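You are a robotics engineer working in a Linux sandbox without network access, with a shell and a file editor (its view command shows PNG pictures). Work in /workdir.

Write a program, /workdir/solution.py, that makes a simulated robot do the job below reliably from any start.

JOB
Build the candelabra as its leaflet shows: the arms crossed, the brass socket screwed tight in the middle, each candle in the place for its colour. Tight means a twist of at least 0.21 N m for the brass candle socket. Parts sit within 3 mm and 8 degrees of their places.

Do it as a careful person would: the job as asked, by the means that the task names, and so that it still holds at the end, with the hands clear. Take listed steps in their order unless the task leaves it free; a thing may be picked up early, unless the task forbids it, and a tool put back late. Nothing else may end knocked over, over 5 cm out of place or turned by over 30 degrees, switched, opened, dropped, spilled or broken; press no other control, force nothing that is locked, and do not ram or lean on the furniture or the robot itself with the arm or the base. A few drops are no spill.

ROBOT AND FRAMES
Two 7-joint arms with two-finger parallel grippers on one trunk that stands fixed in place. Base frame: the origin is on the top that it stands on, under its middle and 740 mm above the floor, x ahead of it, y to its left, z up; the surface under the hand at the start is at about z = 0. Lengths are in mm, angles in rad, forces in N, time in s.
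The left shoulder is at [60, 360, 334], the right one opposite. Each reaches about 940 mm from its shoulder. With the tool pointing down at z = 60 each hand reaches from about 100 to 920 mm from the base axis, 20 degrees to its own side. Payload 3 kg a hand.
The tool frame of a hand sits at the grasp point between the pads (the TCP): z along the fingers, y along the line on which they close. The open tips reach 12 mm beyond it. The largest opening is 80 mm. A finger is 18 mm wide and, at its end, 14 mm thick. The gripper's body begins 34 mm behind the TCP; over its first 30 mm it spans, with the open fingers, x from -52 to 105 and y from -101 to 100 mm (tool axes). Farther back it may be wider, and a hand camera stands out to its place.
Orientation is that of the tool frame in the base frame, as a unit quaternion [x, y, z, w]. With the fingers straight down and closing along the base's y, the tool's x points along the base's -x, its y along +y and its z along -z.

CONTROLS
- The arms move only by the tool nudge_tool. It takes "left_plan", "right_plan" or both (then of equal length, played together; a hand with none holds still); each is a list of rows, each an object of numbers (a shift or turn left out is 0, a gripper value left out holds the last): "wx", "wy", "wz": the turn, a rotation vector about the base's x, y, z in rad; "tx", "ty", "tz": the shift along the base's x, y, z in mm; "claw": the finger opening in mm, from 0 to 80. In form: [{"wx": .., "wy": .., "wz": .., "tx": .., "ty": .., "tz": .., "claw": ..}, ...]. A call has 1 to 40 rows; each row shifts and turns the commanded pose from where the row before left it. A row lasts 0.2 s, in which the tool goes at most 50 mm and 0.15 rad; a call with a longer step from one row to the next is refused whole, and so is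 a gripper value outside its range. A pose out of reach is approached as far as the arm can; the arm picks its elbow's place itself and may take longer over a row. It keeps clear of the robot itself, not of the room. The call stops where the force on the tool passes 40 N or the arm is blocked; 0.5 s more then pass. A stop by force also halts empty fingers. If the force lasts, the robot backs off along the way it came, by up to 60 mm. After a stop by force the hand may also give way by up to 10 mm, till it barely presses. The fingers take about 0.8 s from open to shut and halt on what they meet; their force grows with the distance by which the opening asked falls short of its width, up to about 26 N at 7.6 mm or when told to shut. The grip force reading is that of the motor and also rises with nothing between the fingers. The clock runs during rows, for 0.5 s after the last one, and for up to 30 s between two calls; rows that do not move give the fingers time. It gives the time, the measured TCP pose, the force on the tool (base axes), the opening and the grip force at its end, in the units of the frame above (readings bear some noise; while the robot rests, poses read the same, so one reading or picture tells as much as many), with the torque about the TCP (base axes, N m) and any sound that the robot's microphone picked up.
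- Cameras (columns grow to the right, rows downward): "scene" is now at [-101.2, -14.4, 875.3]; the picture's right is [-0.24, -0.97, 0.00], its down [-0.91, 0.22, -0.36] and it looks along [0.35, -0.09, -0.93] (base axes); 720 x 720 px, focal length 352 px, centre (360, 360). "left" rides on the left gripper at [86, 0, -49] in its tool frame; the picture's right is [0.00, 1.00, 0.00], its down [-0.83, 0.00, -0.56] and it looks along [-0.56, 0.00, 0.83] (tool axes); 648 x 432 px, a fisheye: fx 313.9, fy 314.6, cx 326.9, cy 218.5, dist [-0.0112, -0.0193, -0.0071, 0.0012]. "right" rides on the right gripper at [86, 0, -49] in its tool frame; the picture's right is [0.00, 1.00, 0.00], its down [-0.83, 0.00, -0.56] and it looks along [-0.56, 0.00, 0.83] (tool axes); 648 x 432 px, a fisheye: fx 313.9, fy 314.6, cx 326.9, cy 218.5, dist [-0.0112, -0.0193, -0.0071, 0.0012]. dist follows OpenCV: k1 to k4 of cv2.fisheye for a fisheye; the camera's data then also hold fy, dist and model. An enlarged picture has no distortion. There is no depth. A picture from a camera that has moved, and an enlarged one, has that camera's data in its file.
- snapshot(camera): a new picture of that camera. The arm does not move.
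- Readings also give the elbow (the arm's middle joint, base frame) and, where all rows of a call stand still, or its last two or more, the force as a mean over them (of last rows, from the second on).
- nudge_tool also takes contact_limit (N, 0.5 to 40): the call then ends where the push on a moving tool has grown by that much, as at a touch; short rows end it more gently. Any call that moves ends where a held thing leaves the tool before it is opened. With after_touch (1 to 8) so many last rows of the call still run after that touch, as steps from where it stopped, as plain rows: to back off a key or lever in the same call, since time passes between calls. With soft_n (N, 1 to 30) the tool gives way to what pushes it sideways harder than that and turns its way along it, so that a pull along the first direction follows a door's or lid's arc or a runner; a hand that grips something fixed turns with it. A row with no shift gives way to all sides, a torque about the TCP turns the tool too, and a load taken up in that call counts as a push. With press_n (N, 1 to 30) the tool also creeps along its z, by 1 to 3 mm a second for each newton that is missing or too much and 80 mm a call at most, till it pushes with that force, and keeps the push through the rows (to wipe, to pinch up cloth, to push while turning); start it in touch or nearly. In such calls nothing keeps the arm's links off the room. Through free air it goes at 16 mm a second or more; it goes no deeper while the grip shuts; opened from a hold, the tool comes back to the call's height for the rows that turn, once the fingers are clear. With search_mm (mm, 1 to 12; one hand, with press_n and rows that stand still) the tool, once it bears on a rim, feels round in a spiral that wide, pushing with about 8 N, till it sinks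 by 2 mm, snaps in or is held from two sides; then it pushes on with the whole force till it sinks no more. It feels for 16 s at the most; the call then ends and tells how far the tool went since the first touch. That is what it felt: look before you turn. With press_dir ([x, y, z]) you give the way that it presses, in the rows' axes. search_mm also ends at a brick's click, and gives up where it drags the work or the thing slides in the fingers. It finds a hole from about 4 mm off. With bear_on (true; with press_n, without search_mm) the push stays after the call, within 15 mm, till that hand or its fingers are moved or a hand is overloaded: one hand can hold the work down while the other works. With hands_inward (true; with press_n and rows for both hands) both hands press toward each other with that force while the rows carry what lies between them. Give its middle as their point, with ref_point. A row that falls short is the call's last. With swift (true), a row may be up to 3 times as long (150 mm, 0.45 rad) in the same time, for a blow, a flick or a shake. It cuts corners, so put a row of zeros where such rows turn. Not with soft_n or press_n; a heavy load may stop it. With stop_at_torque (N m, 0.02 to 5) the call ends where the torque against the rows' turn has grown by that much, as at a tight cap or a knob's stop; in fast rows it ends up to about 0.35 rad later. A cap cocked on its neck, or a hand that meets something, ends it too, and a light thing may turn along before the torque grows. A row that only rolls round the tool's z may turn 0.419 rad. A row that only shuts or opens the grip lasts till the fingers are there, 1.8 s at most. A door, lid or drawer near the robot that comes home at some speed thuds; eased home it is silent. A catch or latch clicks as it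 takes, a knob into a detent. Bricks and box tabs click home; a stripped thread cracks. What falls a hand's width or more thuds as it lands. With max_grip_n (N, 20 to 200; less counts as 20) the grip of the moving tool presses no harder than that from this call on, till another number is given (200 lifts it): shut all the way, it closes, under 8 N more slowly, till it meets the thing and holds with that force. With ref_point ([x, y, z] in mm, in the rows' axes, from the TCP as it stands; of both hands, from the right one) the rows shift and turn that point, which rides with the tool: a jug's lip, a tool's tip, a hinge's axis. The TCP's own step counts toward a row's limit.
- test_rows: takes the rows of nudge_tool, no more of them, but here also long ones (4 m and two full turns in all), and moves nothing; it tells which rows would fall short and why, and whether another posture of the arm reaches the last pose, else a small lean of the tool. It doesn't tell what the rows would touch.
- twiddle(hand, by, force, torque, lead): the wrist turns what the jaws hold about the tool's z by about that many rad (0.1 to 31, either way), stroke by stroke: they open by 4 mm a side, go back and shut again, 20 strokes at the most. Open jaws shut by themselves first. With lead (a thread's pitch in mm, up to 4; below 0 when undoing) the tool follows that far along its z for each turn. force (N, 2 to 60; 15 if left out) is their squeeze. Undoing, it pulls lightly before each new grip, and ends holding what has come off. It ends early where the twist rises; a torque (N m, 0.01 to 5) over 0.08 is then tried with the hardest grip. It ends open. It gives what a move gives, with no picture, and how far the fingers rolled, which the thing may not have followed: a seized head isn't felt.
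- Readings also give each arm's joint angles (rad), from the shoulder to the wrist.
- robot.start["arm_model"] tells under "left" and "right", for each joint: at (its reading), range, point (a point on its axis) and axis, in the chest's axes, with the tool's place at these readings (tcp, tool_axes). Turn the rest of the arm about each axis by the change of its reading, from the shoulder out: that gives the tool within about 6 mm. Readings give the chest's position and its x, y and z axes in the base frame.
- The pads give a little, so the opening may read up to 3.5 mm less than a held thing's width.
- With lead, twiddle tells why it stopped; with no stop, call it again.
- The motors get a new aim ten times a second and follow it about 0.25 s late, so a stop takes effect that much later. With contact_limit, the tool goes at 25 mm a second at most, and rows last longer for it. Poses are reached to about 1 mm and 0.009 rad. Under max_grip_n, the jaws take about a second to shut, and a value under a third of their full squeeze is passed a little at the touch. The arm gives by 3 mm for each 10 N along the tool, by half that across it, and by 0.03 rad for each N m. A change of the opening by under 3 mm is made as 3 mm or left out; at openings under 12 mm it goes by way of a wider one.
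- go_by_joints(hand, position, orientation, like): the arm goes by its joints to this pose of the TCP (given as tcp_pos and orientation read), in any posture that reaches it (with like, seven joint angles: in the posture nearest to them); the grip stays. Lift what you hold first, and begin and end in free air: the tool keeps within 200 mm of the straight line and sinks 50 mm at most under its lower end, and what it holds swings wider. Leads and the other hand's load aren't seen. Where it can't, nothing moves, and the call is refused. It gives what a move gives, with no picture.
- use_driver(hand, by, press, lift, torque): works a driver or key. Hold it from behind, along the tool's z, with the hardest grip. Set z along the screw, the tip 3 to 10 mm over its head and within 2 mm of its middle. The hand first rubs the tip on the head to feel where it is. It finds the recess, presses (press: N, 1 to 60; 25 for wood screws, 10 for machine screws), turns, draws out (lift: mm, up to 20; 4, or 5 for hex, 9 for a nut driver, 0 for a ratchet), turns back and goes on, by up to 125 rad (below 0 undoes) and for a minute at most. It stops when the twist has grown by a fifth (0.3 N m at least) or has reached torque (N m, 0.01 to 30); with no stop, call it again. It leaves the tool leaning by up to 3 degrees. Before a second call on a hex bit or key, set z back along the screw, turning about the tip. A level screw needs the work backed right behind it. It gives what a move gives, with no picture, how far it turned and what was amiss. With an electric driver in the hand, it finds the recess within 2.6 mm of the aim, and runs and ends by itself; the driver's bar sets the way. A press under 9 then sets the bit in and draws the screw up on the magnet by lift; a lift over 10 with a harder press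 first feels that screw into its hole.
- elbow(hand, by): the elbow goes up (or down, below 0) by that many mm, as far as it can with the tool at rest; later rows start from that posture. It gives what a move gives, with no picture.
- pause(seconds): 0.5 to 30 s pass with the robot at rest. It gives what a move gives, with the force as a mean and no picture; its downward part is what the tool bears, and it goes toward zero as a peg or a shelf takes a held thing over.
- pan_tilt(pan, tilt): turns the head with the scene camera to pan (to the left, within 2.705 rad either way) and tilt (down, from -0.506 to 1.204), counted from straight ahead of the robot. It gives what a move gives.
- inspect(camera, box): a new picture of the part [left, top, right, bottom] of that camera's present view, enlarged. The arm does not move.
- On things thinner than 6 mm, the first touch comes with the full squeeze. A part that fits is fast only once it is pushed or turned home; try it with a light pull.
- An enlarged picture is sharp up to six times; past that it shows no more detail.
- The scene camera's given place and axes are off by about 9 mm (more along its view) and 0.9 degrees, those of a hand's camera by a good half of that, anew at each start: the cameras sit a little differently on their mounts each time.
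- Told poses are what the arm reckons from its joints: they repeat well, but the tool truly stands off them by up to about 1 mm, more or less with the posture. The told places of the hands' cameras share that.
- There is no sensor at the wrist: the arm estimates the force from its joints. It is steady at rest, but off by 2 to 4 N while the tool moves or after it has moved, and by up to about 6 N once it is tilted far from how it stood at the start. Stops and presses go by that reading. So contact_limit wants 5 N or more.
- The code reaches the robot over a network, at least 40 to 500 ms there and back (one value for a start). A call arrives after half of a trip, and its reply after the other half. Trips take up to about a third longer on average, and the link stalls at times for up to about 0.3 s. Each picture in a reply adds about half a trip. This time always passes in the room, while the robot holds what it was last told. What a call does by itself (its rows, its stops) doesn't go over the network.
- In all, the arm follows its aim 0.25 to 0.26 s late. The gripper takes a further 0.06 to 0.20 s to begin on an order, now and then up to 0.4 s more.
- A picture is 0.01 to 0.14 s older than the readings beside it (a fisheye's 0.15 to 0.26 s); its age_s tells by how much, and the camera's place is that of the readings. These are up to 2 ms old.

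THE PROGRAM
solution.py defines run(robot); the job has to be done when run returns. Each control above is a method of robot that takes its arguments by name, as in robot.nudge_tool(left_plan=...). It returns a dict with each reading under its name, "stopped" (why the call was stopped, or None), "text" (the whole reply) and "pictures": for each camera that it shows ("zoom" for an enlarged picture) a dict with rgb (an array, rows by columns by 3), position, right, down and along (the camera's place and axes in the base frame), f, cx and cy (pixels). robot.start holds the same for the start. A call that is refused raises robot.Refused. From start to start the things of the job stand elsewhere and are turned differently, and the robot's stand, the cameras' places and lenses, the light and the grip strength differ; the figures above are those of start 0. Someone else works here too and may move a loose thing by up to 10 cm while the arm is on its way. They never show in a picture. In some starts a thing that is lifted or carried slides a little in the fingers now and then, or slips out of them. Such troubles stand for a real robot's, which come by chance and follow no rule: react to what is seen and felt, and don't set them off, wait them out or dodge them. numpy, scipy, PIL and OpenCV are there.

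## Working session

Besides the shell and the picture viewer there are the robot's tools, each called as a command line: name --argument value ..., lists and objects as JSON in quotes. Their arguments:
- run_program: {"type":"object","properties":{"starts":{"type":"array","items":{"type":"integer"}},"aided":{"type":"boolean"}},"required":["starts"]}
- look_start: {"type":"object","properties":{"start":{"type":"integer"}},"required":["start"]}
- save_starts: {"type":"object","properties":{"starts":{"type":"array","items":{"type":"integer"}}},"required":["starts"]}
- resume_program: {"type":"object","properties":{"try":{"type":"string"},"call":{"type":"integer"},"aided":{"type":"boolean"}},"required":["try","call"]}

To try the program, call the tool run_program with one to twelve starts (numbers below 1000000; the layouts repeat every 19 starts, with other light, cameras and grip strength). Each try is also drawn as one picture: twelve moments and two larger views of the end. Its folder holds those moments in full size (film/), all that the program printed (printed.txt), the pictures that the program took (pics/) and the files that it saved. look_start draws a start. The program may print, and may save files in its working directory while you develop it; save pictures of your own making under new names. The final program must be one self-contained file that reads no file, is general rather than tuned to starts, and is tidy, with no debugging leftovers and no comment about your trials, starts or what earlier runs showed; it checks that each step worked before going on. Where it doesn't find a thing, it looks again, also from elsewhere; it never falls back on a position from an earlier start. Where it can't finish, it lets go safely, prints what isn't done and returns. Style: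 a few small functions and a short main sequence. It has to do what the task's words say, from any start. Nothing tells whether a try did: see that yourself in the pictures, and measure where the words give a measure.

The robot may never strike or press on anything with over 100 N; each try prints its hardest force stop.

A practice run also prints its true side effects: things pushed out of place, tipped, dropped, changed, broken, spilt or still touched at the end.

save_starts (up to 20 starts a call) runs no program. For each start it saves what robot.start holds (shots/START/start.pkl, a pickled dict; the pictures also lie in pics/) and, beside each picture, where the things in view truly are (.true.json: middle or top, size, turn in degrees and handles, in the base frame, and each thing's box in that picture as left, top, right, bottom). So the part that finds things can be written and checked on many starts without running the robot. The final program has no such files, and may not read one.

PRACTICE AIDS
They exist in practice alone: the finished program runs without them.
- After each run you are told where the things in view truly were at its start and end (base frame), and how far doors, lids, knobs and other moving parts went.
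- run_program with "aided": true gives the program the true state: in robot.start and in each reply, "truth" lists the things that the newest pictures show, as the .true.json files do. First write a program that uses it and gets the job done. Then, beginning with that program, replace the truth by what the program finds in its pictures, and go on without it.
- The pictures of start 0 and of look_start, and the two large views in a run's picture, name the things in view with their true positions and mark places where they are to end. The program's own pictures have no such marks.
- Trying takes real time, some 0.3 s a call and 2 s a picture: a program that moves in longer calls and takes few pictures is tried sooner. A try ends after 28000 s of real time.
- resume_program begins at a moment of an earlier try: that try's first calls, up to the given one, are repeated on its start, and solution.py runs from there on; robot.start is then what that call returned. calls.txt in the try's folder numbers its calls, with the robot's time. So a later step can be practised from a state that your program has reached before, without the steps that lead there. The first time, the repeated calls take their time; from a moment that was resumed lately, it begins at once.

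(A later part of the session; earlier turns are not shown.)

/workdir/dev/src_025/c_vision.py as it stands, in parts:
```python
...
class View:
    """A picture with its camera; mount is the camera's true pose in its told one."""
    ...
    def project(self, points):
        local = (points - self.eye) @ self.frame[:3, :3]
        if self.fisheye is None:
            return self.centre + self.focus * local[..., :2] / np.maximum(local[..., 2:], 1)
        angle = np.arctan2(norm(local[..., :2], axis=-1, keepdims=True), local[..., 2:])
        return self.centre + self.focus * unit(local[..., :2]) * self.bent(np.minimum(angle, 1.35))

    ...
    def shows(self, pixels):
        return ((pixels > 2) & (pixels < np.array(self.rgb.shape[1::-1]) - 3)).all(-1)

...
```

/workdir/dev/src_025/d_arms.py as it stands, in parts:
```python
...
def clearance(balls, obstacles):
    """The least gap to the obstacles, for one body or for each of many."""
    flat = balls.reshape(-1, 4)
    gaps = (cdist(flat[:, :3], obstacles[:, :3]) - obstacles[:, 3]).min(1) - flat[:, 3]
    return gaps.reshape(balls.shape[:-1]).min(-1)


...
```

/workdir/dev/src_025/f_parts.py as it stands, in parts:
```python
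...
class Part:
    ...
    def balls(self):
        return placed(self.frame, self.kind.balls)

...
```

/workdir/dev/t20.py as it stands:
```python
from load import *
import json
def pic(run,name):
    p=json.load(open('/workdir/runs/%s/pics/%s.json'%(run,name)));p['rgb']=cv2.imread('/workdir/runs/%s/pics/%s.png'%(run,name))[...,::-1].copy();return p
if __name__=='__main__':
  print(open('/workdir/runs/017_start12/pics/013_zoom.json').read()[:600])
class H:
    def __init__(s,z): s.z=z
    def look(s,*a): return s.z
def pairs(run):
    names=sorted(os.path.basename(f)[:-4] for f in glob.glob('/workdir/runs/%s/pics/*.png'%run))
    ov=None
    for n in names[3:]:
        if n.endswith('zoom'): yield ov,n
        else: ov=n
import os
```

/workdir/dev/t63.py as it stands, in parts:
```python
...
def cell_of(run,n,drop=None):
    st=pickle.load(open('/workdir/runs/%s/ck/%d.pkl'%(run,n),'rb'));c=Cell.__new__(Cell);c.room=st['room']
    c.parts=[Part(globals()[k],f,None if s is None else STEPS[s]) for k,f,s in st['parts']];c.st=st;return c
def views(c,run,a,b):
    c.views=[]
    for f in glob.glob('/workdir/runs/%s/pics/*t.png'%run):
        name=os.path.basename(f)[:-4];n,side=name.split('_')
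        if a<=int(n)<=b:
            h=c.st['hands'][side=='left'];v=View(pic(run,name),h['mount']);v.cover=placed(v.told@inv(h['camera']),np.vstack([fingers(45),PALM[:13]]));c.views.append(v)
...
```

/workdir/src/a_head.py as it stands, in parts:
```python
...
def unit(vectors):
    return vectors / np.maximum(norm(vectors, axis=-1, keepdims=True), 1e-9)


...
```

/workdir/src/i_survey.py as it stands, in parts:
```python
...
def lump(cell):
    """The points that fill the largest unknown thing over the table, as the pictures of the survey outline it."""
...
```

run_program --starts '[0,1,2,3,4,5,6,7,9,11,13,16]'

```text
start 0: the program ran to its end; ended at 909 s after 710 calls; force stops 0; side effects: none; picture: runs/026_start0/film.png
truly, at the start (base frame, mm): candelabra foot middle [365.0, -228.0, 67.0], turned -72.0 degrees; long wooden bead middle [294.0, 277.0, 17.0], turned -40.0 degrees; long candle arm middle [254.0, 0.0, 13.0], turned -6.0 degrees; round wooden bead middle [251.0, -154.0, 13.0], turned 72.0 degrees; short candle arm middle [567.0, 180.0, 13.0], turned -128.0 degrees; brass collar middle [514.0, -45.0, 6.0], turned -167.0 degrees; drip pan middle [179.0, -148.0, 5.0], turned 23.0 degrees; drip pan middle [204.0, -335.0, 5.0], turned 81.0 degrees; silver candle socket middle [576.0, -143.0, 20.0], turned 11.0 degrees; drip pan middle [285.0, -600.0, 5.0], turned 72.0 degrees; silver candle socket middle [429.0, -392.0, 20.0], turned -42.0 degrees; silver candle socket middle [331.0, -403.0, 20.0], turned 121.0 degrees; drip pan middle [177.0, -228.0, 5.0], turned -89.0 degrees; red dinner candle middle [452.0, 149.0, 50.0], turned -97.0 degrees; cream dinner candle middle [464.0, 240.0, 50.0], turned -97.0 degrees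; cream dinner candle middle [446.0, 104.0, 50.0], turned -97.0 degrees
truly, at the end (base frame, mm): candelabra foot middle [366.0, -228.0, 67.0], turned -72.0 degrees; long wooden bead middle [365.0, -228.0, 47.0], turned -81.0 degrees; long candle arm middle [366.0, -228.0, 76.0], turned 103.0 degrees; round wooden bead middle [366.0, -228.0, 86.0], turned 40.0 degrees; short candle arm middle [366.0, -228.0, 111.0], turned -167.0 degrees; brass collar middle [365.0, -228.0, 114.0], turned 143.0 degrees; drip pan middle [366.0, -228.0, 124.0], turned 76.0 degrees; drip pan middle [343.0, -131.0, 77.0], turned 64.0 degrees; silver candle socket middle [576.0, -143.0, 20.0], turned 11.0 degrees; drip pan middle [285.0, -600.0, 5.0], turned 72.0 degrees; silver candle socket middle [429.0, -392.0, 20.0], turned -42.0 degrees; drip pan middle [388.0, -325.0, 77.0], turned -149.0 degrees; silver candle socket middle [331.0, -403.0, 20.0], turned 121.0 degrees; drip pan middle [177.0, -228.0, 5.0], turned -89.0 degrees; silver candle socket middle [213.0, -59.0, 20.0], turned 103.0 degrees; red dinner candle middle [452.0, 149.0, 50.0], turned -97.0 degrees
ject.py", line 9, in fill
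    if special and state['step']>8: raise wrap.Capped()
                                    ^^^^^^^^^^^^^^^^^^^
wrap.Capped

sim 909 setbacks 4

start 1: the program ran to its end; ended at 831 s after 638 calls; force stops 0; side effects: none; picture: runs/026_start1/film.png
truly, at the start (base frame, mm): candelabra foot middle [407.0, 101.0, 67.0], turned 93.0 degrees; long wooden bead middle [133.0, 183.0, 17.0], turned -16.0 degrees; long candle arm middle [179.0, 511.0, 13.0], turned 127.0 degrees; round wooden bead middle [354.0, 332.0, 13.0], turned -71.0 degrees; short candle arm middle [302.0, 474.0, 13.0], turned 95.0 degrees; brass collar middle [278.0, 296.0, 6.0], turned -131.0 degrees; drip pan middle [278.0, 65.0, 5.0], turned -89.0 degrees; drip pan middle [385.0, -33.0, 5.0], turned -79.0 degrees; silver candle socket middle [245.0, 241.0, 20.0], turned -89.0 degrees; drip pan middle [77.0, 74.0, 5.0], turned -98.0 degrees; silver candle socket middle [340.0, -98.0, 20.0], turned 57.0 degrees; drip pan middle [171.0, 60.0, 5.0], turned 158.0 degrees; silver candle socket middle [145.0, -118.0, 20.0], turned -47.0 degrees; drip pan middle [285.0, -172.0, 5.0], turned -156.0 degrees; silver candle socket middle [267.0, -255.0, 20.0], turned -140.0 degrees; red dinner candle middle [420.0, 511.0, 50.0], turned -93.0 degrees
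truly, at the end (base frame, mm): candelabra foot middle [407.0, 101.0, 67.0], turned 93.0 degrees; long wooden bead middle [407.0, 102.0, 47.0], turned -59.0 degrees; long candle arm middle [407.0, 102.0, 76.0], turned -177.0 degrees; round wooden bead middle [407.0, 102.0, 86.0], turned 84.0 degrees; short candle arm middle [407.0, 101.0, 111.0], turned 93.0 degrees; brass collar middle [406.0, 102.0, 114.0], turned -128.0 degrees; drip pan middle [507.0, 107.0, 77.0], turned -72.0 degrees; drip pan middle [385.0, -33.0, 5.0], turned -79.0 degrees; silver candle socket middle [245.0, 241.0, 20.0], turned -89.0 degrees; drip pan middle [391.0, -180.0, 5.0], turned 172.0 degrees; silver candle socket middle [340.0, -98.0, 20.0], turned 57.0 degrees; drip pan middle [406.0, 101.0, 124.0], turned 86.0 degrees; silver candle socket middle [145.0, -118.0, 20.0], turned -47.0 degrees; drip pan middle [307.0, 96.0, 77.0], turned -92.0 degrees; silver candle socket middle [267.0, -255.0, 20.0], turned -140.0 degrees; red dinner candle middle [420.0, 511.0, 50.0], turned -93.0 degrees
ject.py", line 9, in fill
    if special and state['step']>8: raise wrap.Capped()
                                    ^^^^^^^^^^^^^^^^^^^
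wrap.Capped

sim 830 setbacks 2

start 2: the program ran to its end; ended at 991 s after 720 calls; force stops 0; side effects: none; picture: runs/026_start2/film.png
truly, at the start (base frame, mm): candelabra foot middle [361.0, 15.0, 67.0], turned -72.0 degrees; long wooden bead middle [320.0, 259.0, 17.0], turned 73.0 degrees; long candle arm middle [220.0, 166.0, 13.0], turned -70.0 degrees; round wooden bead middle [471.0, 466.0, 13.0], turned 156.0 degrees; short candle arm middle [574.0, 236.0, 13.0], turned -101.0 degrees; drip pan middle [337.0, 183.0, 5.0], turned 59.0 degrees; drip pan middle [372.0, -367.0, 5.0], turned 177.0 degrees; silver candle socket middle [544.0, 60.0, 20.0], turned -82.0 degrees; drip pan middle [76.0, -180.0, 5.0], turned 46.0 degrees; silver candle socket middle [297.0, -170.0, 20.0], turned -38.0 degrees; drip pan middle [160.0, 1.0, 5.0], turned -96.0 degrees; silver candle socket middle [279.0, -250.0, 20.0], turned 140.0 degrees; drip pan middle [155.0, -91.0, 5.0], turned -85.0 degrees; silver candle socket middle [291.0, -304.0, 20.0], turned 171.0 degrees; red dinner candle middle [440.0, 250.0, 50.0], turned -83.0 degrees; cream dinner candle middle [429.0, 342.0, 50.0], turned -83.0 degrees
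truly, at the end (base frame, mm): candelabra foot middle [362.0, 15.0, 67.0], turned -73.0 degrees; long wooden bead middle [362.0, 15.0, 47.0], turned 87.0 degrees; long candle arm middle [362.0, 15.0, 76.0], turned -168.0 degrees; round wooden bead middle [362.0, 16.0, 86.0], turned 137.0 degrees; short candle arm middle [362.0, 15.0, 111.0], turned -75.0 degrees; brass collar middle [362.0, 15.0, 114.0], turned -12.0 degrees; drip pan middle [361.0, 15.0, 124.0], turned 101.0 degrees; drip pan middle [265.0, -6.0, 77.0], turned 175.0 degrees; silver candle socket middle [392.0, -380.0, 20.0], turned -173.0 degrees; drip pan middle [76.0, -180.0, 5.0], turned 46.0 degrees; silver candle socket middle [297.0, -170.0, 20.0], turned -38.0 degrees; drip pan middle [160.0, 1.0, 5.0], turned -96.0 degrees; silver candle socket middle [279.0, -250.0, 20.0], turned 140.0 degrees; drip pan middle [459.0, 36.0, 77.0], turned -42.0 degrees; silver candle socket middle [291.0, -304.0, 20.0], turned 171.0 degrees; red dinner candle middle [440.0, 250.0, 50.0], turned -83.0 degrees
ject.py", line 9, in fill
    if special and state['step']>8: raise wrap.Capped()
                                    ^^^^^^^^^^^^^^^^^^^
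wrap.Capped

sim 990 setbacks 2

start 3: the program ran to its end; ended at 2203 s after 1654 calls; force stops 0; side effects: none; picture: runs/026_start3/film.png
truly, at the start (base frame, mm): candelabra foot middle [220.0, 60.0, 67.0], turned 41.0 degrees; long wooden bead middle [568.0, 483.0, 17.0], turned -45.0 degrees; long candle arm middle [167.0, 333.0, 13.0], turned -100.0 degrees; round wooden bead middle [623.0, 391.0, 13.0], turned 2.0 degrees; short candle arm middle [288.0, 239.0, 13.0], turned 57.0 degrees; brass collar middle [374.0, 447.0, 6.0], turned 157.0 degrees; drip pan middle [336.0, -378.0, 5.0], turned 172.0 degrees; drip pan middle [348.0, -37.0, 5.0], turned 154.0 degrees; silver candle socket middle [423.0, 8.0, 20.0], turned -30.0 degrees; drip pan middle [518.0, 63.0, 5.0], turned -38.0 degrees; silver candle socket middle [363.0, -218.0, 20.0], turned 36.0 degrees; drip pan middle [147.0, -100.0, 5.0], turned 179.0 degrees; silver candle socket middle [213.0, -297.0, 20.0], turned 75.0 degrees; drip pan middle [109.0, -233.0, 5.0], turned -85.0 degrees; silver candle socket middle [460.0, -253.0, 20.0], turned -161.0 degrees; red dinner candle middle [459.0, 307.0, 50.0], turned -88.0 degrees
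truly, at the end (base frame, mm): candelabra foot middle [221.0, 60.0, 67.0], turned 40.0 degrees; long wooden bead middle [220.0, 60.0, 47.0], turned -127.0 degrees; long candle arm middle [221.0, 60.0, 76.0], turned 39.0 degrees; round wooden bead middle [221.0, 60.0, 86.0], turned -57.0 degrees; short candle arm middle [221.0, 60.0, 111.0], turned -51.0 degrees; drip pan middle [178.0, 87.0, 16.0], turned -123.0 degrees; drip pan middle [221.0, 61.0, 124.0], turned -95.0 degrees; silver candle socket middle [423.0, 8.0, 20.0], turned -30.0 degrees; drip pan middle [298.0, 124.0, 77.0], turned 91.0 degrees; silver candle socket middle [363.0, -218.0, 20.0], turned 36.0 degrees; drip pan middle [147.0, -100.0, 5.0], turned 179.0 degrees; silver candle socket middle [369.0, -301.0, 20.0], turned 75.0 degrees; drip pan middle [144.0, -3.0, 77.0], turned 100.0 degrees; silver candle socket middle [460.0, -253.0, 20.0], turned -161.0 degrees; red dinner candle middle [459.0, 307.0, 50.0], turned -88.0 degrees; cream dinner candle middle [456.0, 398.0, 50.0], turned -88.0 degrees
Not done (gave up): drip pan, drip pan, silver socket, silver socket, silver socket, silver socket, red candle
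sim 2203 setbacks 13

start 4: the program ran to its end; ended at 1456 s after 1023 calls; force stops 0; side effects: none; picture: runs/026_start4/film.png
truly, at the start (base frame, mm): candelabra foot middle [546.0, -77.0, 67.0], turned 93.0 degrees; long wooden bead middle [566.0, 175.0, 17.0], turned -135.0 degrees; long candle arm middle [173.0, 4.0, 13.0], turned -83.0 degrees; round wooden bead middle [200.0, -154.0, 13.0], turned -93.0 degrees; short candle arm middle [320.0, 298.0, 13.0], turned 99.0 degrees; brass collar middle [393.0, 304.0, 6.0], turned 145.0 degrees; drip pan middle [263.0, -22.0, 5.0], turned 30.0 degrees; drip pan middle [281.0, -383.0, 5.0], turned 166.0 degrees; silver candle socket middle [279.0, -118.0, 20.0], turned -169.0 degrees; silver candle socket middle [324.0, -308.0, 20.0], turned -177.0 degrees; drip pan middle [408.0, -172.0, 5.0], turned 102.0 degrees; silver candle socket middle [438.0, -377.0, 20.0], turned 24.0 degrees; drip pan middle [396.0, -444.0, 5.0], turned 119.0 degrees; silver candle socket middle [294.0, -517.0, 20.0], turned 74.0 degrees; red dinner candle middle [411.0, 82.0, 50.0], turned -108.0 degrees; cream dinner candle middle [439.0, 170.0, 50.0], turned -108.0 degrees
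truly, at the end (base frame, mm): candelabra foot middle [546.0, -78.0, 67.0], turned 93.0 degrees; long wooden bead middle [546.0, -77.0, 47.0], turned -150.0 degrees; long candle arm middle [546.0, -78.0, 76.0], turned -89.0 degrees; round wooden bead middle [546.0, -78.0, 86.0], turned -61.0 degrees; short candle arm middle [546.0, -78.0, 111.0], turned -1.0 degrees; brass collar middle [546.0, -77.0, 114.0], turned 158.0 degrees; drip pan middle [545.0, 23.0, 77.0], turned 1.0 degrees; drip pan middle [647.0, -263.0, 8.0], turned -148.0 degrees; silver candle socket middle [279.0, -118.0, 20.0], turned -169.0 degrees; drip pan middle [478.0, -77.0, 112.0], turned 127.0 degrees; silver candle socket middle [324.0, -308.0, 20.0], turned -177.0 degrees; drip pan middle [547.0, -78.0, 124.0], turned 102.0 degrees; silver candle socket middle [438.0, -377.0, 20.0], turned 24.0 degrees; drip pan middle [548.0, -178.0, 77.0], turned 105.0 degrees; silver candle socket middle [294.0, -517.0, 20.0], turned 74.0 degrees; red dinner candle middle [411.0, 82.0, 50.0], turned -108.0 degrees
Not done (gave up): drip pan, silver socket, silver socket, silver socket, silver socket, red candle, cream ca
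The hands are not parked: the left arm did not get through
sim 1456 setbacks 9

start 5: the program ran to its end; ended at 1634 s after 867 calls; force stops 0; side effects: none; picture: runs/026_start5/film.png
truly, at the start (base frame, mm): candelabra foot middle [310.0, -223.0, 67.0], turned 175.0 degrees; long wooden bead middle [397.0, -42.0, 17.0], turned -47.0 degrees; long candle arm middle [204.0, 241.0, 13.0], turned 68.0 degrees; round wooden bead middle [287.0, 18.0, 13.0], turned 27.0 degrees; short candle arm middle [335.0, 203.0, 13.0], turned -89.0 degrees; brass collar middle [536.0, 255.0, 6.0], turned -158.0 degrees; drip pan middle [204.0, 23.0, 5.0], turned 132.0 degrees; drip pan middle [338.0, -337.0, 5.0], turned -38.0 degrees; silver candle socket middle [191.0, -224.0, 20.0], turned 36.0 degrees; drip pan middle [316.0, -493.0, 5.0], turned 88.0 degrees; silver candle socket middle [439.0, -282.0, 20.0], turned 134.0 degrees; drip pan middle [497.0, -77.0, 5.0], turned -148.0 degrees; silver candle socket middle [466.0, -368.0, 20.0], turned -91.0 degrees; drip pan middle [222.0, -62.0, 5.0], turned 103.0 degrees; silver candle socket middle [347.0, -564.0, 20.0], turned 95.0 degrees; red dinner candle middle [464.0, 109.0, 50.0], turned -82.0 degrees
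truly, at the end (base frame, mm): 
Not done (gave up): drip pan, drip pan, drip pan, drip pan, silver socket, silver socket, silver socket, silve
sim 1633 setbacks 9

start 6: the program ran to its end; ended at 1534 s after 969 calls; force stops 1, the hardest at 40 N; side effects: none; picture: runs/026_start6/film.png
truly, at the start (base frame, mm): candelabra foot middle [269.0, -85.0, 67.0], turned 73.0 degrees; long wooden bead middle [242.0, 87.0, 17.0], turned -32.0 degrees; long candle arm middle [190.0, 231.0, 13.0], turned -175.0 degrees; round wooden bead middle [610.0, 111.0, 13.0], turned 123.0 degrees; short candle arm middle [540.0, -131.0, 13.0], turned 35.0 degrees; brass collar middle [464.0, 332.0, 6.0], turned 45.0 degrees; drip pan middle [339.0, -196.0, 5.0], turned 179.0 degrees; drip pan middle [263.0, -366.0, 5.0], turned -129.0 degrees; silver candle socket middle [392.0, -56.0, 20.0], turned 21.0 degrees; drip pan middle [174.0, -251.0, 5.0], turned -174.0 degrees; silver candle socket middle [410.0, -411.0, 20.0], turned -6.0 degrees; drip pan middle [339.0, -491.0, 5.0], turned 20.0 degrees; silver candle socket middle [440.0, -474.0, 20.0], turned 134.0 degrees; drip pan middle [309.0, -270.0, 5.0], turned 35.0 degrees; silver candle socket middle [332.0, -636.0, 20.0], turned 59.0 degrees; red dinner candle middle [450.0, 150.0, 50.0], turned -90.0 degrees
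truly, at the end (base frame, mm): candelabra foot middle [269.0, -85.0, 67.0], turned 72.0 degrees; long wooden bead middle [268.0, -85.0, 47.0], turned -51.0 degrees; long candle arm middle [269.0, -85.0, 76.0], turned 69.0 degrees; round wooden bead middle [269.0, -85.0, 86.0], turned 8.0 degrees; short candle arm middle [268.0, -85.0, 111.0], turned 158.0 degrees; drip pan middle [241.0, 16.0, 5.0], turned 35.0 degrees; drip pan middle [263.0, -366.0, 5.0], turned -129.0 degrees; silver candle socket middle [392.0, -56.0, 20.0], turned 21.0 degrees; drip pan middle [268.0, -85.0, 124.0], turned -107.0 degrees; silver candle socket middle [410.0, -411.0, 20.0], turned -6.0 degrees; drip pan middle [305.0, 8.0, 77.0], turned 12.0 degrees; silver candle socket middle [440.0, -474.0, 20.0], turned 134.0 degrees; drip pan middle [233.0, -178.0, 77.0], turned 45.0 degrees; silver candle socket middle [332.0, -636.0, 20.0], turned 59.0 degrees; red dinner candle middle [450.0, 150.0, 50.0], turned -90.0 degrees; cream dinner candle middle [450.0, 242.0, 50.0], turned -90.0 degrees
Not done (gave up): drip pan, drip pan, silver socket, silver socket, silver socket, silver socket, red candle
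sim 1533 setbacks 11

start 7: the program ran to its end; ended at 1903 s after 1182 calls; force stops 0; side effects: none; picture: runs/026_start7/film.png
truly, at the start (base frame, mm): candelabra foot middle [365.0, 103.0, 67.0], turned 117.0 degrees; long wooden bead middle [399.0, -33.0, 17.0], turned 132.0 degrees; long candle arm middle [56.0, 178.0, 13.0], turned 138.0 degrees; round wooden bead middle [415.0, 500.0, 13.0], turned 94.0 degrees; short candle arm middle [243.0, 331.0, 13.0], turned -96.0 degrees; brass collar middle [486.0, 72.0, 6.0], turned -79.0 degrees; drip pan middle [123.0, -80.0, 5.0], turned -88.0 degrees; drip pan middle [413.0, -370.0, 5.0], turned -53.0 degrees; silver candle socket middle [474.0, -12.0, 20.0], turned -84.0 degrees; drip pan middle [150.0, -260.0, 5.0], turned 99.0 degrees; silver candle socket middle [321.0, -141.0, 20.0], turned 19.0 degrees; drip pan middle [314.0, -412.0, 5.0], turned 6.0 degrees; silver candle socket middle [332.0, -235.0, 20.0], turned -146.0 degrees; drip pan middle [266.0, -47.0, 5.0], turned -70.0 degrees; silver candle socket middle [338.0, -321.0, 20.0], turned 105.0 degrees; red dinner candle middle [500.0, 339.0, 50.0], turned -92.0 degrees
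truly, at the end (base frame, mm): candelabra foot middle [343.0, 196.0, 67.0], turned 118.0 degrees; long wooden bead middle [343.0, 196.0, 47.0], turned 156.0 degrees; long candle arm middle [344.0, 196.0, 76.0], turned -153.0 degrees; round wooden bead middle [343.0, 196.0, 86.0], turned -90.0 degrees; short candle arm middle [343.0, 196.0, 111.0], turned 117.0 degrees; brass collar middle [343.0, 196.0, 114.0], turned 93.0 degrees; drip pan middle [374.0, 135.0, 112.0], turned 74.0 degrees; drip pan middle [254.0, 151.0, 77.0], turned -40.0 degrees; silver candle socket middle [456.0, 197.0, 20.0], turned -38.0 degrees; drip pan middle [343.0, 196.0, 124.0], turned -173.0 degrees; silver candle socket middle [433.0, 241.0, 96.0], turned 4.0 degrees; drip pan middle [312.0, 257.0, 112.0], turned -27.0 degrees; silver candle socket middle [312.0, 257.0, 131.0], turned 136.0 degrees; drip pan middle [432.0, 241.0, 77.0], turned 32.0 degrees; silver candle socket middle [254.0, 150.0, 96.0], turned 169.0 degrees; red dinner candle middle [500.0, 339.0, 50.0], turned -92.0 degrees
Not done (gave up): silver socket, red candle, cream candle, cream candle, orange candle, orange candle
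sim 1902 setbacks 11

start 9: the program ran to its end; ended at 1333 s after 1041 calls; force stops 0; side effects: none; picture: runs/026_start9/film.png
truly, at the start (base frame, mm): candelabra foot middle [196.0, -2.0, 67.0], turned 162.0 degrees; long wooden bead middle [222.0, -129.0, 17.0], turned 122.0 degrees; long candle arm middle [74.0, 171.0, 13.0], turned 145.0 degrees; round wooden bead middle [553.0, 350.0, 13.0], turned -132.0 degrees; short candle arm middle [537.0, 49.0, 13.0], turned -4.0 degrees; brass collar middle [539.0, 123.0, 6.0], turned -4.0 degrees; drip pan middle [153.0, -187.0, 5.0], turned -70.0 degrees; silver candle socket middle [401.0, -134.0, 20.0], turned 19.0 degrees; drip pan middle [305.0, -514.0, 5.0], turned 2.0 degrees; silver candle socket middle [315.0, -333.0, 20.0], turned -65.0 degrees; drip pan middle [229.0, -195.0, 5.0], turned 5.0 degrees; silver candle socket middle [264.0, -277.0, 20.0], turned -119.0 degrees; drip pan middle [320.0, -149.0, 5.0], turned -59.0 degrees; silver candle socket middle [295.0, -391.0, 20.0], turned 39.0 degrees; red dinner candle middle [350.0, 255.0, 50.0], turned -89.0 degrees; cream dinner candle middle [349.0, 347.0, 50.0], turned -89.0 degrees
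truly, at the end (base frame, mm): candelabra foot middle [197.0, -2.0, 67.0], turned 162.0 degrees; long wooden bead middle [197.0, -3.0, 47.0], turned 159.0 degrees; long candle arm middle [197.0, -2.0, 76.0], turned -109.0 degrees; round wooden bead middle [197.0, -3.0, 86.0], turned 128.0 degrees; short candle arm middle [197.0, -2.0, 111.0], turned -22.0 degrees; brass collar middle [196.0, -2.0, 114.0], turned -10.0 degrees; drip pan middle [260.0, -28.0, 112.0], turned 110.0 degrees; drip pan middle [164.0, -97.0, 77.0], turned 150.0 degrees; silver candle socket middle [134.0, 23.0, 131.0], turned 18.0 degrees; drip pan middle [133.0, 23.0, 112.0], turned 84.0 degrees; silver candle socket middle [164.0, -97.0, 96.0], turned -54.0 degrees; drip pan middle [230.0, 92.0, 77.0], turned -77.0 degrees; silver candle socket middle [230.0, 92.0, 96.0], turned -139.0 degrees; drip pan middle [197.0, -2.0, 124.0], turned -52.0 degrees; silver candle socket middle [261.0, -28.0, 131.0], turned -87.0 degrees; red dinner candle middle [197.0, -3.0, 186.0], turned -81.0 degrees
sim 1333 setbacks 6

start 11: the program ran to its end; ended at 947 s after 665 calls; force stops 0; side effects: none; picture: runs/026_start11/film.png
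truly, at the start (base frame, mm): candelabra foot middle [273.0, -45.0, 67.0], turned -3.0 degrees; long wooden bead middle [448.0, 0.0, 17.0], turned 0.0 degrees; long candle arm middle [219.0, 331.0, 13.0], turned -55.0 degrees; round wooden bead middle [555.0, 372.0, 13.0], turned -116.0 degrees; short candle arm middle [140.0, 27.0, 13.0], turned 82.0 degrees; brass collar middle [522.0, 254.0, 6.0], turned -144.0 degrees; drip pan middle [151.0, -164.0, 5.0], turned -72.0 degrees; drip pan middle [251.0, -494.0, 5.0], turned -53.0 degrees; silver candle socket middle [538.0, -62.0, 20.0], turned 92.0 degrees; drip pan middle [190.0, -246.0, 5.0], turned -86.0 degrees; silver candle socket middle [364.0, -290.0, 20.0], turned 55.0 degrees; drip pan middle [421.0, -146.0, 5.0], turned -75.0 degrees; silver candle socket middle [425.0, -363.0, 20.0], turned 126.0 degrees; drip pan middle [339.0, -212.0, 5.0], turned -139.0 degrees; silver candle socket middle [376.0, -433.0, 20.0], turned -83.0 degrees; red dinner candle middle [421.0, 244.0, 50.0], turned -103.0 degrees
truly, at the end (base frame, mm): candelabra foot middle [273.0, -45.0, 67.0], turned -3.0 degrees; long wooden bead middle [273.0, -46.0, 47.0], turned -48.0 degrees; long candle arm middle [273.0, -45.0, 77.0], turned 84.0 degrees; round wooden bead middle [273.0, -45.0, 86.0], turned 139.0 degrees; short candle arm middle [273.0, -45.0, 111.0], turned 178.0 degrees; brass collar middle [272.0, -45.0, 114.0], turned 12.0 degrees; drip pan middle [151.0, -164.0, 5.0], turned -72.0 degrees; silver candle socket middle [538.0, -62.0, 20.0], turned 92.0 degrees; drip pan middle [190.0, -246.0, 5.0], turned -86.0 degrees; silver candle socket middle [364.0, -290.0, 20.0], turned 55.0 degrees; drip pan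 middle [284.0, -208.0, 5.0], turned -15.0 degrees; silver candle socket middle [425.0, -363.0, 20.0], turned 126.0 degrees; drip pan middle [342.0, -214.0, 5.0], turned -135.0 degrees; silver candle socket middle [376.0, -433.0, 20.0], turned -83.0 degrees; red dinner candle middle [421.0, 244.0, 50.0], turned -103.0 degrees; cream dinner candle middle [442.0, 334.0, 50.0], turned -103.0 degrees
Not done (gave up): drip pan, brass socket, drip pan, drip pan, drip pan, drip pan, silver socket, silver sock
sim 947 setbacks 9

start 13: the program ran to its end; ended at 1682 s after 978 calls; force stops 0; side effects: none; picture: runs/026_start13/film.png
truly, at the start (base frame, mm): candelabra foot middle [145.0, -104.0, 67.0], turned -73.0 degrees; long wooden bead middle [490.0, -91.0, 17.0], turned -73.0 degrees; long candle arm middle [270.0, 119.0, 13.0], turned -90.0 degrees; round wooden bead middle [289.0, -61.0, 13.0], turned -107.0 degrees; short candle arm middle [315.0, 130.0, 13.0], turned -90.0 degrees; brass collar middle [403.0, 49.0, 6.0], turned -131.0 degrees; drip pan middle [413.0, -162.0, 5.0], turned -165.0 degrees; drip pan middle [252.0, -394.0, 5.0], turned 49.0 degrees; silver candle socket middle [350.0, -304.0, 20.0], turned 91.0 degrees; drip pan middle [215.0, -579.0, 5.0], turned -5.0 degrees; silver candle socket middle [386.0, -229.0, 20.0], turned 152.0 degrees; drip pan middle [199.0, -484.0, 5.0], turned 43.0 degrees; silver candle socket middle [368.0, -436.0, 20.0], turned 177.0 degrees; drip pan middle [333.0, -155.0, 5.0], turned 47.0 degrees; silver candle socket middle [296.0, -631.0, 20.0], turned -136.0 degrees; red dinner candle middle [506.0, 140.0, 50.0], turned -71.0 degrees
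truly, at the end (base frame, mm): candelabra foot middle [391.0, -61.0, 67.0], turned -60.0 degrees; long wooden bead middle [391.0, -61.0, 47.0], turned -45.0 degrees; long candle arm middle [390.0, -61.0, 76.0], turned -63.0 degrees; round wooden bead middle [391.0, -60.0, 86.0], turned -149.0 degrees; short candle arm middle [390.0, -61.0, 111.0], turned -153.0 degrees; drip pan middle [346.0, 29.0, 77.0], turned 71.0 degrees; drip pan middle [252.0, -394.0, 5.0], turned 49.0 degrees; silver candle socket middle [350.0, -304.0, 20.0], turned 91.0 degrees; drip pan middle [548.0, -181.0, 5.0], turned 102.0 degrees; silver candle socket middle [386.0, -229.0, 20.0], turned 152.0 degrees; silver candle socket middle [351.0, -400.0, 20.0], turned 177.0 degrees; drip pan middle [390.0, -61.0, 124.0], turned 50.0 degrees; silver candle socket middle [296.0, -631.0, 20.0], turned -136.0 degrees; red dinner candle middle [506.0, 140.0, 50.0], turned -71.0 degrees; cream dinner candle middle [476.0, 227.0, 50.0], turned -71.0 degrees; cream dinner candle middle [521.0, 96.0, 50.0], turned -71.0 degrees
Not done (gave up): drip pan, drip pan, drip pan, silver socket, silver socket, silver socket, silver socket, 
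sim 1681 setbacks 8

start 16: the program ran to its end; ended at 2382 s after 1484 calls; force stops 0; side effects: none; picture: runs/026_start16/film.png
truly, at the start (base frame, mm): candelabra foot middle [231.0, 9.0, 67.0], turned 124.0 degrees; long wooden bead middle [285.0, 154.0, 17.0], turned -66.0 degrees; long candle arm middle [485.0, 61.0, 13.0], turned -158.0 degrees; round wooden bead middle [233.0, 153.0, 13.0], turned -8.0 degrees; short candle arm middle [358.0, 308.0, 13.0], turned -92.0 degrees; brass collar middle [210.0, 306.0, 6.0], turned -156.0 degrees; drip pan middle [308.0, -166.0, 5.0], turned -35.0 degrees; drip pan middle [168.0, -206.0, 5.0], turned -52.0 degrees; silver candle socket middle [542.0, -48.0, 20.0], turned 89.0 degrees; drip pan middle [336.0, -502.0, 5.0], turned -37.0 degrees; silver candle socket middle [397.0, -253.0, 20.0], turned 41.0 degrees; drip pan middle [409.0, -67.0, 5.0], turned -18.0 degrees; silver candle socket middle [413.0, -317.0, 20.0], turned -122.0 degrees; drip pan middle [224.0, -409.0, 5.0], turned 51.0 degrees; silver candle socket middle [464.0, -409.0, 20.0], turned 6.0 degrees; red dinner candle middle [450.0, 250.0, 50.0], turned -90.0 degrees
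truly, at the end (base frame, mm): candelabra foot middle [232.0, 9.0, 67.0], turned 124.0 degrees; long wooden bead middle [232.0, 9.0, 47.0], turned -21.0 degrees; long candle arm middle [232.0, 8.0, 76.0], turned -59.0 degrees; round wooden bead middle [232.0, 9.0, 86.0], turned 21.0 degrees; short candle arm middle [232.0, 9.0, 111.0], turned -149.0 degrees; drip pan middle [283.0, -77.0, 77.0], turned -65.0 degrees; drip pan middle [173.0, -26.0, 112.0], turned 46.0 degrees; silver candle socket middle [181.0, 94.0, 96.0], turned -60.0 degrees; drip pan middle [180.0, 94.0, 77.0], turned -178.0 degrees; silver candle socket middle [283.0, -77.0, 96.0], turned -3.0 degrees; drip pan middle [232.0, 9.0, 124.0], turned -30.0 degrees; silver candle socket middle [174.0, -26.0, 131.0], turned -90.0 degrees; drip pan middle [291.0, 44.0, 112.0], turned -36.0 degrees; silver candle socket middle [290.0, 44.0, 131.0], turned 8.0 degrees; red dinner candle middle [232.0, 8.0, 186.0], turned -61.0 degrees; cream dinner candle middle [174.0, -25.0, 174.0], turned 91.0 degrees
Not done (gave up): cream candle, orange candle, orange candle
sim 2381 setbacks 17
```

```bash
cd /workdir/runs; for k in 0 1 2 3 4 5; do echo "== $k"; grep -E "INJECT|PRINT|SLIDE|TOPPLE|LUMP|SET_ASIDE|Error" 026_start$k/log.txt | grep -v "injected" | sed 's/  */ /g; s/\[ /[/g; s/^ \?\([0-9]*\) [0-9.]*|/\1/; s/PRINT Setback: /! /; s/\.[0-9][0-9]\([] ]\)/\1/g; s/ yaw [-0-9.]*//' | cut -c1-100; done
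```

```text
== 0
119 SET_ASIDE drip pan [203 -334 0. ] lean 0.000
145 SET_ASIDE drip pan [85 -487.5 0. ] lean 0.000
168 SET_ASIDE brass socket [349 338 15. ] lean 1.571
189 SET_ASIDE silver socket [219 -440 -0. ] lean 0.000
247 INJECT roll long arm
323 INJECT roll short arm
420 INJECT no flip
430 ! the drip pan slipped out of the fingers
634 INJECT no flip
645 ! the drip pan slipped out of the fingers
688 INJECT no flip
== 1
153 SET_ASIDE drip pan [279 64 0. ] lean 0.000
170 SET_ASIDE drip pan [79 73 0. ] lean 0.000
192 SET_ASIDE brass socket [532 469 15. ] lean 1.571
213 SET_ASIDE brass socket [549 360. 15. ] lean 1.571
281 INJECT roll long arm
371 INJECT roll short arm
454 INJECT no flip
592 INJECT no flip
618 INJECT no flip
== 2
134 SET_ASIDE brass collar [177 451 0. ] lean 0.000
154 SET_ASIDE drip pan [372 -368 0. ] lean 0.000
173 SET_ASIDE brass socket [300 379 15. ] lean 1.571
199 SET_ASIDE brass socket [389 -198 15. ] lean 1.571
223 SET_ASIDE silver socket [542 59 0. ] lean 0.000
278 INJECT roll long arm
369 ! the short arm slipped out of the fingers
433 INJECT no flip
671 INJECT no flip
699 INJECT no flip
== 3
152 SET_ASIDE long arm [167.7 333 0. ] lean 0.000
157 SLIDE right long arm cost 3.4 at [167.7 333] -> [237.7 333 0. ]
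188 SET_ASIDE long arm [234.3 334 0. ] lean 0.000
211 INJECT way long arm [289.8 -114.4 80.3]
303 SET_ASIDE long arm [321 -100 16.6 ] lean 2.180
303 TOPPLE long arm
307 SLIDE right long arm cost 2.1 at [321 -100] -> [305 -61 16.6 ]
339 SET_ASIDE drip pan [109.5 -234 0. ] lean 0.000
363 SET_ASIDE drip pan [348 -38 -0. ] lean 0.000
381 SET_ASIDE brass socket [389 385 15. ] lean 1.571
406 SET_ASIDE brass socket [443 94 15. ] lean 1.571
425 SET_ASIDE silver socket [214 -298 0. ] lean 0.000
509 INJECT way round bead [313.5 61.2 218.5]
561 INJECT way short arm [243.4 123.7 196.7]
643 SET_ASIDE short arm [515 -649 16.6 ] lean 2.180
643 TOPPLE short arm
647 SLIDE right short arm cost 1.4 at [515 -649] -> [557 -649 16.6 ]
650 ! the short arm is not where it was
754 LUMP 136 [224 118 6] [264 238 36]
754 SET_ASIDE stray part [247 185 -2. ] lean 0.000
774 ! could not find: short arm
841 INJECT way brass collar [465. 135.5 301.2]
919 ! the brass socket slipped out of the fingers
1091 INJECT way drip pan [175.6 -27. 262.3]
1113 SET_ASIDE drip pan [176.8 -28 0. ] lean 0.000
1182 INJECT way drip pan [178.8 113.9 213. ]
1294 LUMP 109 [632 -642 6] [676 -594 26]
1294 SET_ASIDE stray part [658 -615 -2. ] lean 0.000
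1308 ! the fingers missed the stray part
1410 LUMP 68 [160 74 6] [188 106 41]
1410 SET_ASIDE stray part [173 90 -2. ] lean 0.000
1410 ! could not find: drip pan
1511 LUMP 84 [232 -590 6] [308 -574 16]
1511 SET_ASIDE stray part [274 -578 -2. ] lean 0.000
1523 ! the fingers missed the stray part
1640 LUMP 125 [620 -618 6] [664 -578 31]
1640 SET_ASIDE stray part [641 -593 -2. ] lean 0.000
1652 ! the fingers missed the stray part
1652 PRINT Not done (gave up): drip pan, drip pan, silver socket, silver socket, silver socket, silv
== 4
123 SET_ASIDE brass socket [549 68 15. ] lean 1.571
141 SET_ASIDE brass socket [558.7 241 15. ] lean 1.571
198 INJECT way long arm [354.5 -73.9 137.6]
281 INJECT way short arm [504.4 85.8 187.7]
308 SET_ASIDE short arm [494 105 0. ] lean 0.000
325 SET_ASIDE short arm [494 105 0. ] lean 0.000
579 ! the drip pan slipped out of the fingers
637 INJECT way drip pan [479.4 -77.5 212.7]
650 SET_ASIDE drip pan [465 -146 0. ] lean 0.000
719 INJECT way drip pan [583.4 -122.6 292.8]
837 LUMP 36 [-40 126 56] [-28 154 86]
837 SET_ASIDE stray part [-36 138 48. ] lean 0.000
885 ! the left arm did not get through
986 LUMP 50 [-40 -162 56] [-24 -126 91]
986 SET_ASIDE stray part [-36 -140 48. ] lean 0.000
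1008 ! the fingers missed the stray part
1016 ! the left arm did not get through
1020 ! the left arm did not get through
1020 PRINT Not done (gave up): drip pan, silver socket, silver socket, silver socket, silver socket,
1023 PRINT The hands are not parked: the left arm did not get through
== 5
140 SET_ASIDE drip pan [336 -336 0. ] lean 0.000
158 SET_ASIDE brass socket [345 338 15. ] lean 1.571
175 SET_ASIDE brass socket [397.7 415 15. ] lean 1.571
198 SET_ASIDE silver socket [189 -224.3 0. ] lean 0.000
224 INJECT way silver socket [334.9 54.2 104.3]
303 INJECT way round bead [309.2 -222.5 226.6]
407 SET_ASIDE short arm [331 199.5 0. ] lean 0.000
453 INJECT way short arm [306.5 -223.6 223.1]
552 INJECT way brass socket [384. -164.9 213.1]
714 INJECT way drip pan [310. -122.5 161.7]
727 SET_ASIDE drip pan [275 -114 9. ] lean 3.142
731 SLIDE left drip pan cost 1.1 at [275 -114] -> [275 -44 9. ]
736 ! the fingers did not get around the drip pan
751 SET_ASIDE drip pan [274 -113 9. ] lean 3.142
755 SLIDE left drip pan cost 2.0 at [274 -113] -> [274 -43 9. ]
760 ! the fingers did not get around the drip pan
787 SET_ASIDE drip pan [277 -110 9. ] lean 3.142
793 SLIDE left drip pan cost 2.5 at [277 -110] -> [277 -40 9. ]
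800 ! the fingers did not get around the drip pan
853 SET_ASIDE drip pan [274 -114 9. ] lean 3.142
857 SLIDE left drip pan cost 2.3 at [274 -114] -> [204 -114 9. ]
863 ! the fingers did not get around the drip pan
863 PRINT Not done (gave up): drip pan, drip pan, drip pan, drip pan, silver socket, silver socket, 
```

```bash
cd /workdir/runs; cat > ../dev/ev <<'E'
#!/bin/bash
r=$1; shift
for k in "$@"; do echo "== $k"; grep -E "INJECT|PRINT|SLIDE|TOPPLE|LUMP|SET_ASIDE|Error" /workdir/runs/${r}_start$k/log.txt | awk '/INJECT|PRINT/{on=1} on' | grep -v "injected" | sed 's/  */ /g; s/\[ /[/g; s/^ \?\([0-9]*\) [0-9.]*|/\1/; s/PRINT Setback: /! /; s/\.[0-9]*\([] ]\)/\1/g; s/ yaw [-0-9.]*//; s/ lean 0.000//; s/SET_ASIDE/aside/; s/INJECT way/DROP/; s/ cost [0-9]*//' | cut -c1-70; done
E
chmod +x ../dev/ev; ../dev/ev 026 6 7 9 11 13 16
```

```text
== 6
159 DROP drip pan [482 -77 140]
171 aside brass socket [532 -23 15 ] lean 1.571
189 aside brass socket [272 169 15 ] lean 1.571
256 ! the long arm is not where it was
279 aside long arm [107 214 0 ]
392 DROP brass collar [604 290 341]
444 DROP drip pan [479 -78 108]
512 ! the brass socket slipped out of the fingers
525 aside brass socket [526 359 15 ] lean 1.571
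539 ! the brass socket slipped out of the fingers
553 aside brass socket [529 373 15 ] lean 1.571
818 DROP drip pan [206 -60 213]
831 aside drip pan [240 15 9 ] lean 3.142
837 SLIDE right drip pan at [240 15] -> [240 155 9 ]
845 ! the fingers did not get around the drip pan
871 aside drip pan [240 13 9 ] lean 3.142
875 SLIDE right drip pan at [240 13] -> [240 83 9 ]
880 ! the fingers did not get around the drip pan
895 aside drip pan [240 12 9 ] lean 3.142
899 SLIDE right drip pan at [240 12] -> [240 82 9 ]
905 ! the fingers did not get around the drip pan
955 aside drip pan [240 13 9 ] lean 3.142
959 SLIDE right drip pan at [240 13] -> [310 83 9 ]
965 ! the fingers did not get around the drip pan
965 PRINT Not done (gave up): drip pan, drip pan, silver socket, silve
== 7
32 ! the foot is not where it was
140 aside long arm [55 177 0 ]
163 aside short arm [242 330 0 ]
183 aside drip pan [148 -260 0 ]
207 aside brass socket [350 375 15 ] lean 1.571
236 DROP brass socket [381 53 86]
248 aside brass socket [417 58 15 ] lean 1.571
269 aside brass socket [340 -16 15 ] lean 1.571
326 DROP long arm [343 196 222]
428 DROP short arm [488 175 156]
836 DROP silver socket [440 231 186 ]
864 aside silver socket [455 197 0 ]
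881 aside silver socket [455 197 0 ]
900 aside silver socket [455 197 0 ]
942 DROP silver socket [386 95 174]
969 aside silver socket [420 41 13] lean 1.571
975 SLIDE right silver socket at [420 41] -> [560 111 13]
1005 aside silver socket [554 108 13] lean 1.571
1022 aside silver socket [542 138 13] lean 1.571
1098 aside silver socket [455 197 0 ]
1098 ! no way to bring the silver socket to its place
1125 aside silver socket [455 197 0 ]
1125 aside silver socket [455 197 0 ]
1125 ! no way to bring the silver socket to its place
1139 aside silver socket [455 196 0 ]
1139 aside silver socket [455 196 0 ]
1139 ! no way to bring the silver socket to its place
1153 aside silver socket [456 197 0 ]
1153 aside silver socket [456 197 0 ]
1153 ! no way to bring the silver socket to its place
1181 ! could not tell how the arms are turned
1181 PRINT Not done (gave up): silver socket, red candle, cream candle
== 9
140 ! the drip pan is not where it was
156 aside brass socket [251 241 15 ] lean 1.571
179 aside brass socket [508 226 15 ] lean 1.571
247 DROP long arm [248 -20 237]
388 DROP brass socket [258 3 217]
401 aside brass socket [295 17 0 ]
576 DROP drip pan [231 89 177 ]
589 aside drip pan [269 87 0 ]
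712 ! the right arm did not get through
781 DROP silver socket [290 51 161 ]
== 11
146 DROP long arm [563 108 137]
171 aside brass socket [584 282 15 ] lean 1.571
193 aside brass socket [353 419 15 ] lean 1.571
251 DROP long arm [272 -44 223]
342 DROP round bead [273 -44 226]
416 DROP brass collar [299 -35 212]
503 DROP drip pan [272 -45 224 ]
530 aside drip pan [284 -207 9 ] lean 3.142
536 SLIDE left drip pan at [284 -207] -> [284 -277 9 ]
543 ! the fingers did not get around the drip pan
558 aside drip pan [282 -207 9 ] lean 3.142
562 SLIDE left drip pan at [282 -207] -> [282 -277 9 ]
567 ! the fingers did not get around the drip pan
596 aside drip pan [284 -207 9 ] lean 3.142
602 SLIDE left drip pan at [284 -207] -> [284 -277 9 ]
609 ! the fingers did not get around the drip pan
648 aside drip pan [284 -208 9 ] lean 3.142
654 SLIDE left drip pan at [284 -208] -> [284 -278 9 ]
661 ! the fingers did not get around the drip pan
661 PRINT Not done (gave up): drip pan, brass socket, drip pan, drip p
== 13
233 DROP brass socket [227 126 67]
260 aside brass socket [255 200 15 ] lean 1.571
279 aside brass socket [220 116 15 ] lean 1.571
302 aside silver socket [366 -436 0 ]
385 DROP round bead [389 -60 226]
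504 DROP short arm [314 129 338]
783 DROP drip pan [438 -150 177]
825 aside drip pan [546 -179 9 ] lean 3.142
829 SLIDE right drip pan at [546 -179] -> [616 -109 9 ]
834 ! the fingers did not get around the drip pan
860 aside drip pan [544 -179 9 ] lean 3.142
864 SLIDE right drip pan at [544 -179] -> [614 -109 9 ]
870 ! the fingers did not get around the drip pan
885 aside drip pan [546 -179 9 ] lean 3.142
889 SLIDE right drip pan at [546 -179] -> [546 -109 9 ]
895 ! the fingers did not get around the drip pan
964 aside drip pan [547 -178 9 ] lean 3.142
968 SLIDE left drip pan at [547 -178] -> [547 -108 9 ]
974 ! the fingers did not get around the drip pan
974 PRINT Not done (gave up): drip pan, drip pan, drip pan, silver soc
== 16
177 DROP drip pan [414 -150 92]
190 aside brass socket [505 217 15 ] lean 1.571
252 DROP long arm [229 10 225]
266 aside long arm [400 51 16 ] lean 2.180
266 TOPPLE long arm
270 SLIDE right long arm at [400 51] -> [358 50 16 ]
273 ! the long arm is not where it was
301 aside long arm [402 52 16 ] lean 2.180
301 TOPPLE long arm
305 SLIDE right long arm at [402 52] -> [360 51 16 ]
308 ! the long arm is not where it was
353 aside long arm [401 53 16 ] lean 2.180
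353 TOPPLE long arm
357 SLIDE left long arm at [401 53] -> [359 52 16 ]
360 ! the long arm is not where it was
439 aside long arm [401 53 16 ] lean 2.180
439 TOPPLE long arm
443 SLIDE right long arm at [401 53] -> [359 52 16 ]
494 DROP round bead [248 56 187]
600 DROP brass collar [232 9 223]
830 DROP drip pan [350 80 237]
911 DROP drip pan [174 -108 149]
989 DROP drip pan [376 -51 249]
1117 DROP silver socket [325 13 210]
1147 aside silver socket [369 -40 13] lean 1.571
1233 DROP cream candle [173 -27 295]
1292 aside cream candle [43 -28 10 ] lean 1.571
1318 aside cream candle [43 -28 10 ] lean 1.571
1318 ! no way to bring the cream candle to its place
1376 aside cream candle [45 -27 10 ] lean 1.571
1376 aside cream candle [45 -27 10 ] lean 1.571
1376 ! no way to bring the cream candle to its place
1405 ! could not tell how the arms are turned
1458 aside cream candle [44 -28 10 ] lean 1.571
1458 aside cream candle [44 -28 10 ] lean 1.571
1458 ! no way to bring the cream candle to its place
1482 aside cream candle [44 -27 10 ] lean 1.571
1482 aside cream candle [44 -27 10 ] lean 1.571
1482 ! no way to bring the cream candle to its place
1482 PRINT Not done (gave up): cream candle, orange candle, orange can
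```

```bash
cd /workdir/dev; cat > t66.py <<'E'
from t63 import *
def load(run,n):
    c=cell_of(run,n);c.views=[]
    for d in pickle.load(open('/workdir/runs/%s/ck/views%d.pk'%(run,n),'rb')):
        d['pic']['rgb']=cv2.imdecode(d['pic']['jpg'],1);v=View(d['pic'],np.eye(4));v=View(d['pic'],inv(v.told)@d['frame']);v.cover=d['cover'];c.views.append(v)
    return c
def strip(c,pts,at,n=5):
    ims=[]
    for v in sorted(c.views,key=lambda v:-unit(v.eye-at)[2]):
        u=v.project(at)
        if not v.shows(u): continue
        im=cv2.resize(v.rgb,None,fx=2,fy=2,interpolation=cv2.INTER_CUBIC)
        if len(ims)%2==0:
            for p in pts[::2]: im[tuple(np.clip((v.project(p)*2+.5).astype(int)[::-1],0,(863,1295)))]=(0,255,0)
        im=cv2.copyMakeBorder(im,100,100,100,100,0);x,y=(u*2).astype(int);ims.append(im[y:y+200,x:x+200])
    return np.hstack(ims[:n]+[0*ims[0]]*(n-len(ims)))
if __name__=='__main__':
    rows=[]
    for run,n in(('026_start3',754),('026_start3',1294),('026_start3',1410),('026_start3',1511),('026_start4',837)):
        c=load(run,n);pts=lump(c);print(n,len(c.views),len(pts),pts.mean(0),'gap to parts %.0f'%clearance(np.insert(pts,3,0,1),np.vstack([p.balls() for p in c.parts])));rows.append(strip(c,pts,pts.mean(0)))
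    cv2.imwrite('a.png',np.vstack(rows)[...,::-1])
E
python t66.py
```

```text
754 16 136 [247.74 185.97  13.28] gap to parts 10
1294 16 109 [ 658.35 -615.98   10.68] gap to parts 365
1410 16 68 [173.76  90.18  16.44] gap to parts 4
1511 16 84 [ 274.95 -578.43    8.2 ] gap to parts 268
837 16 36 [-36.44 138.11  62.94] gap to parts 381
```

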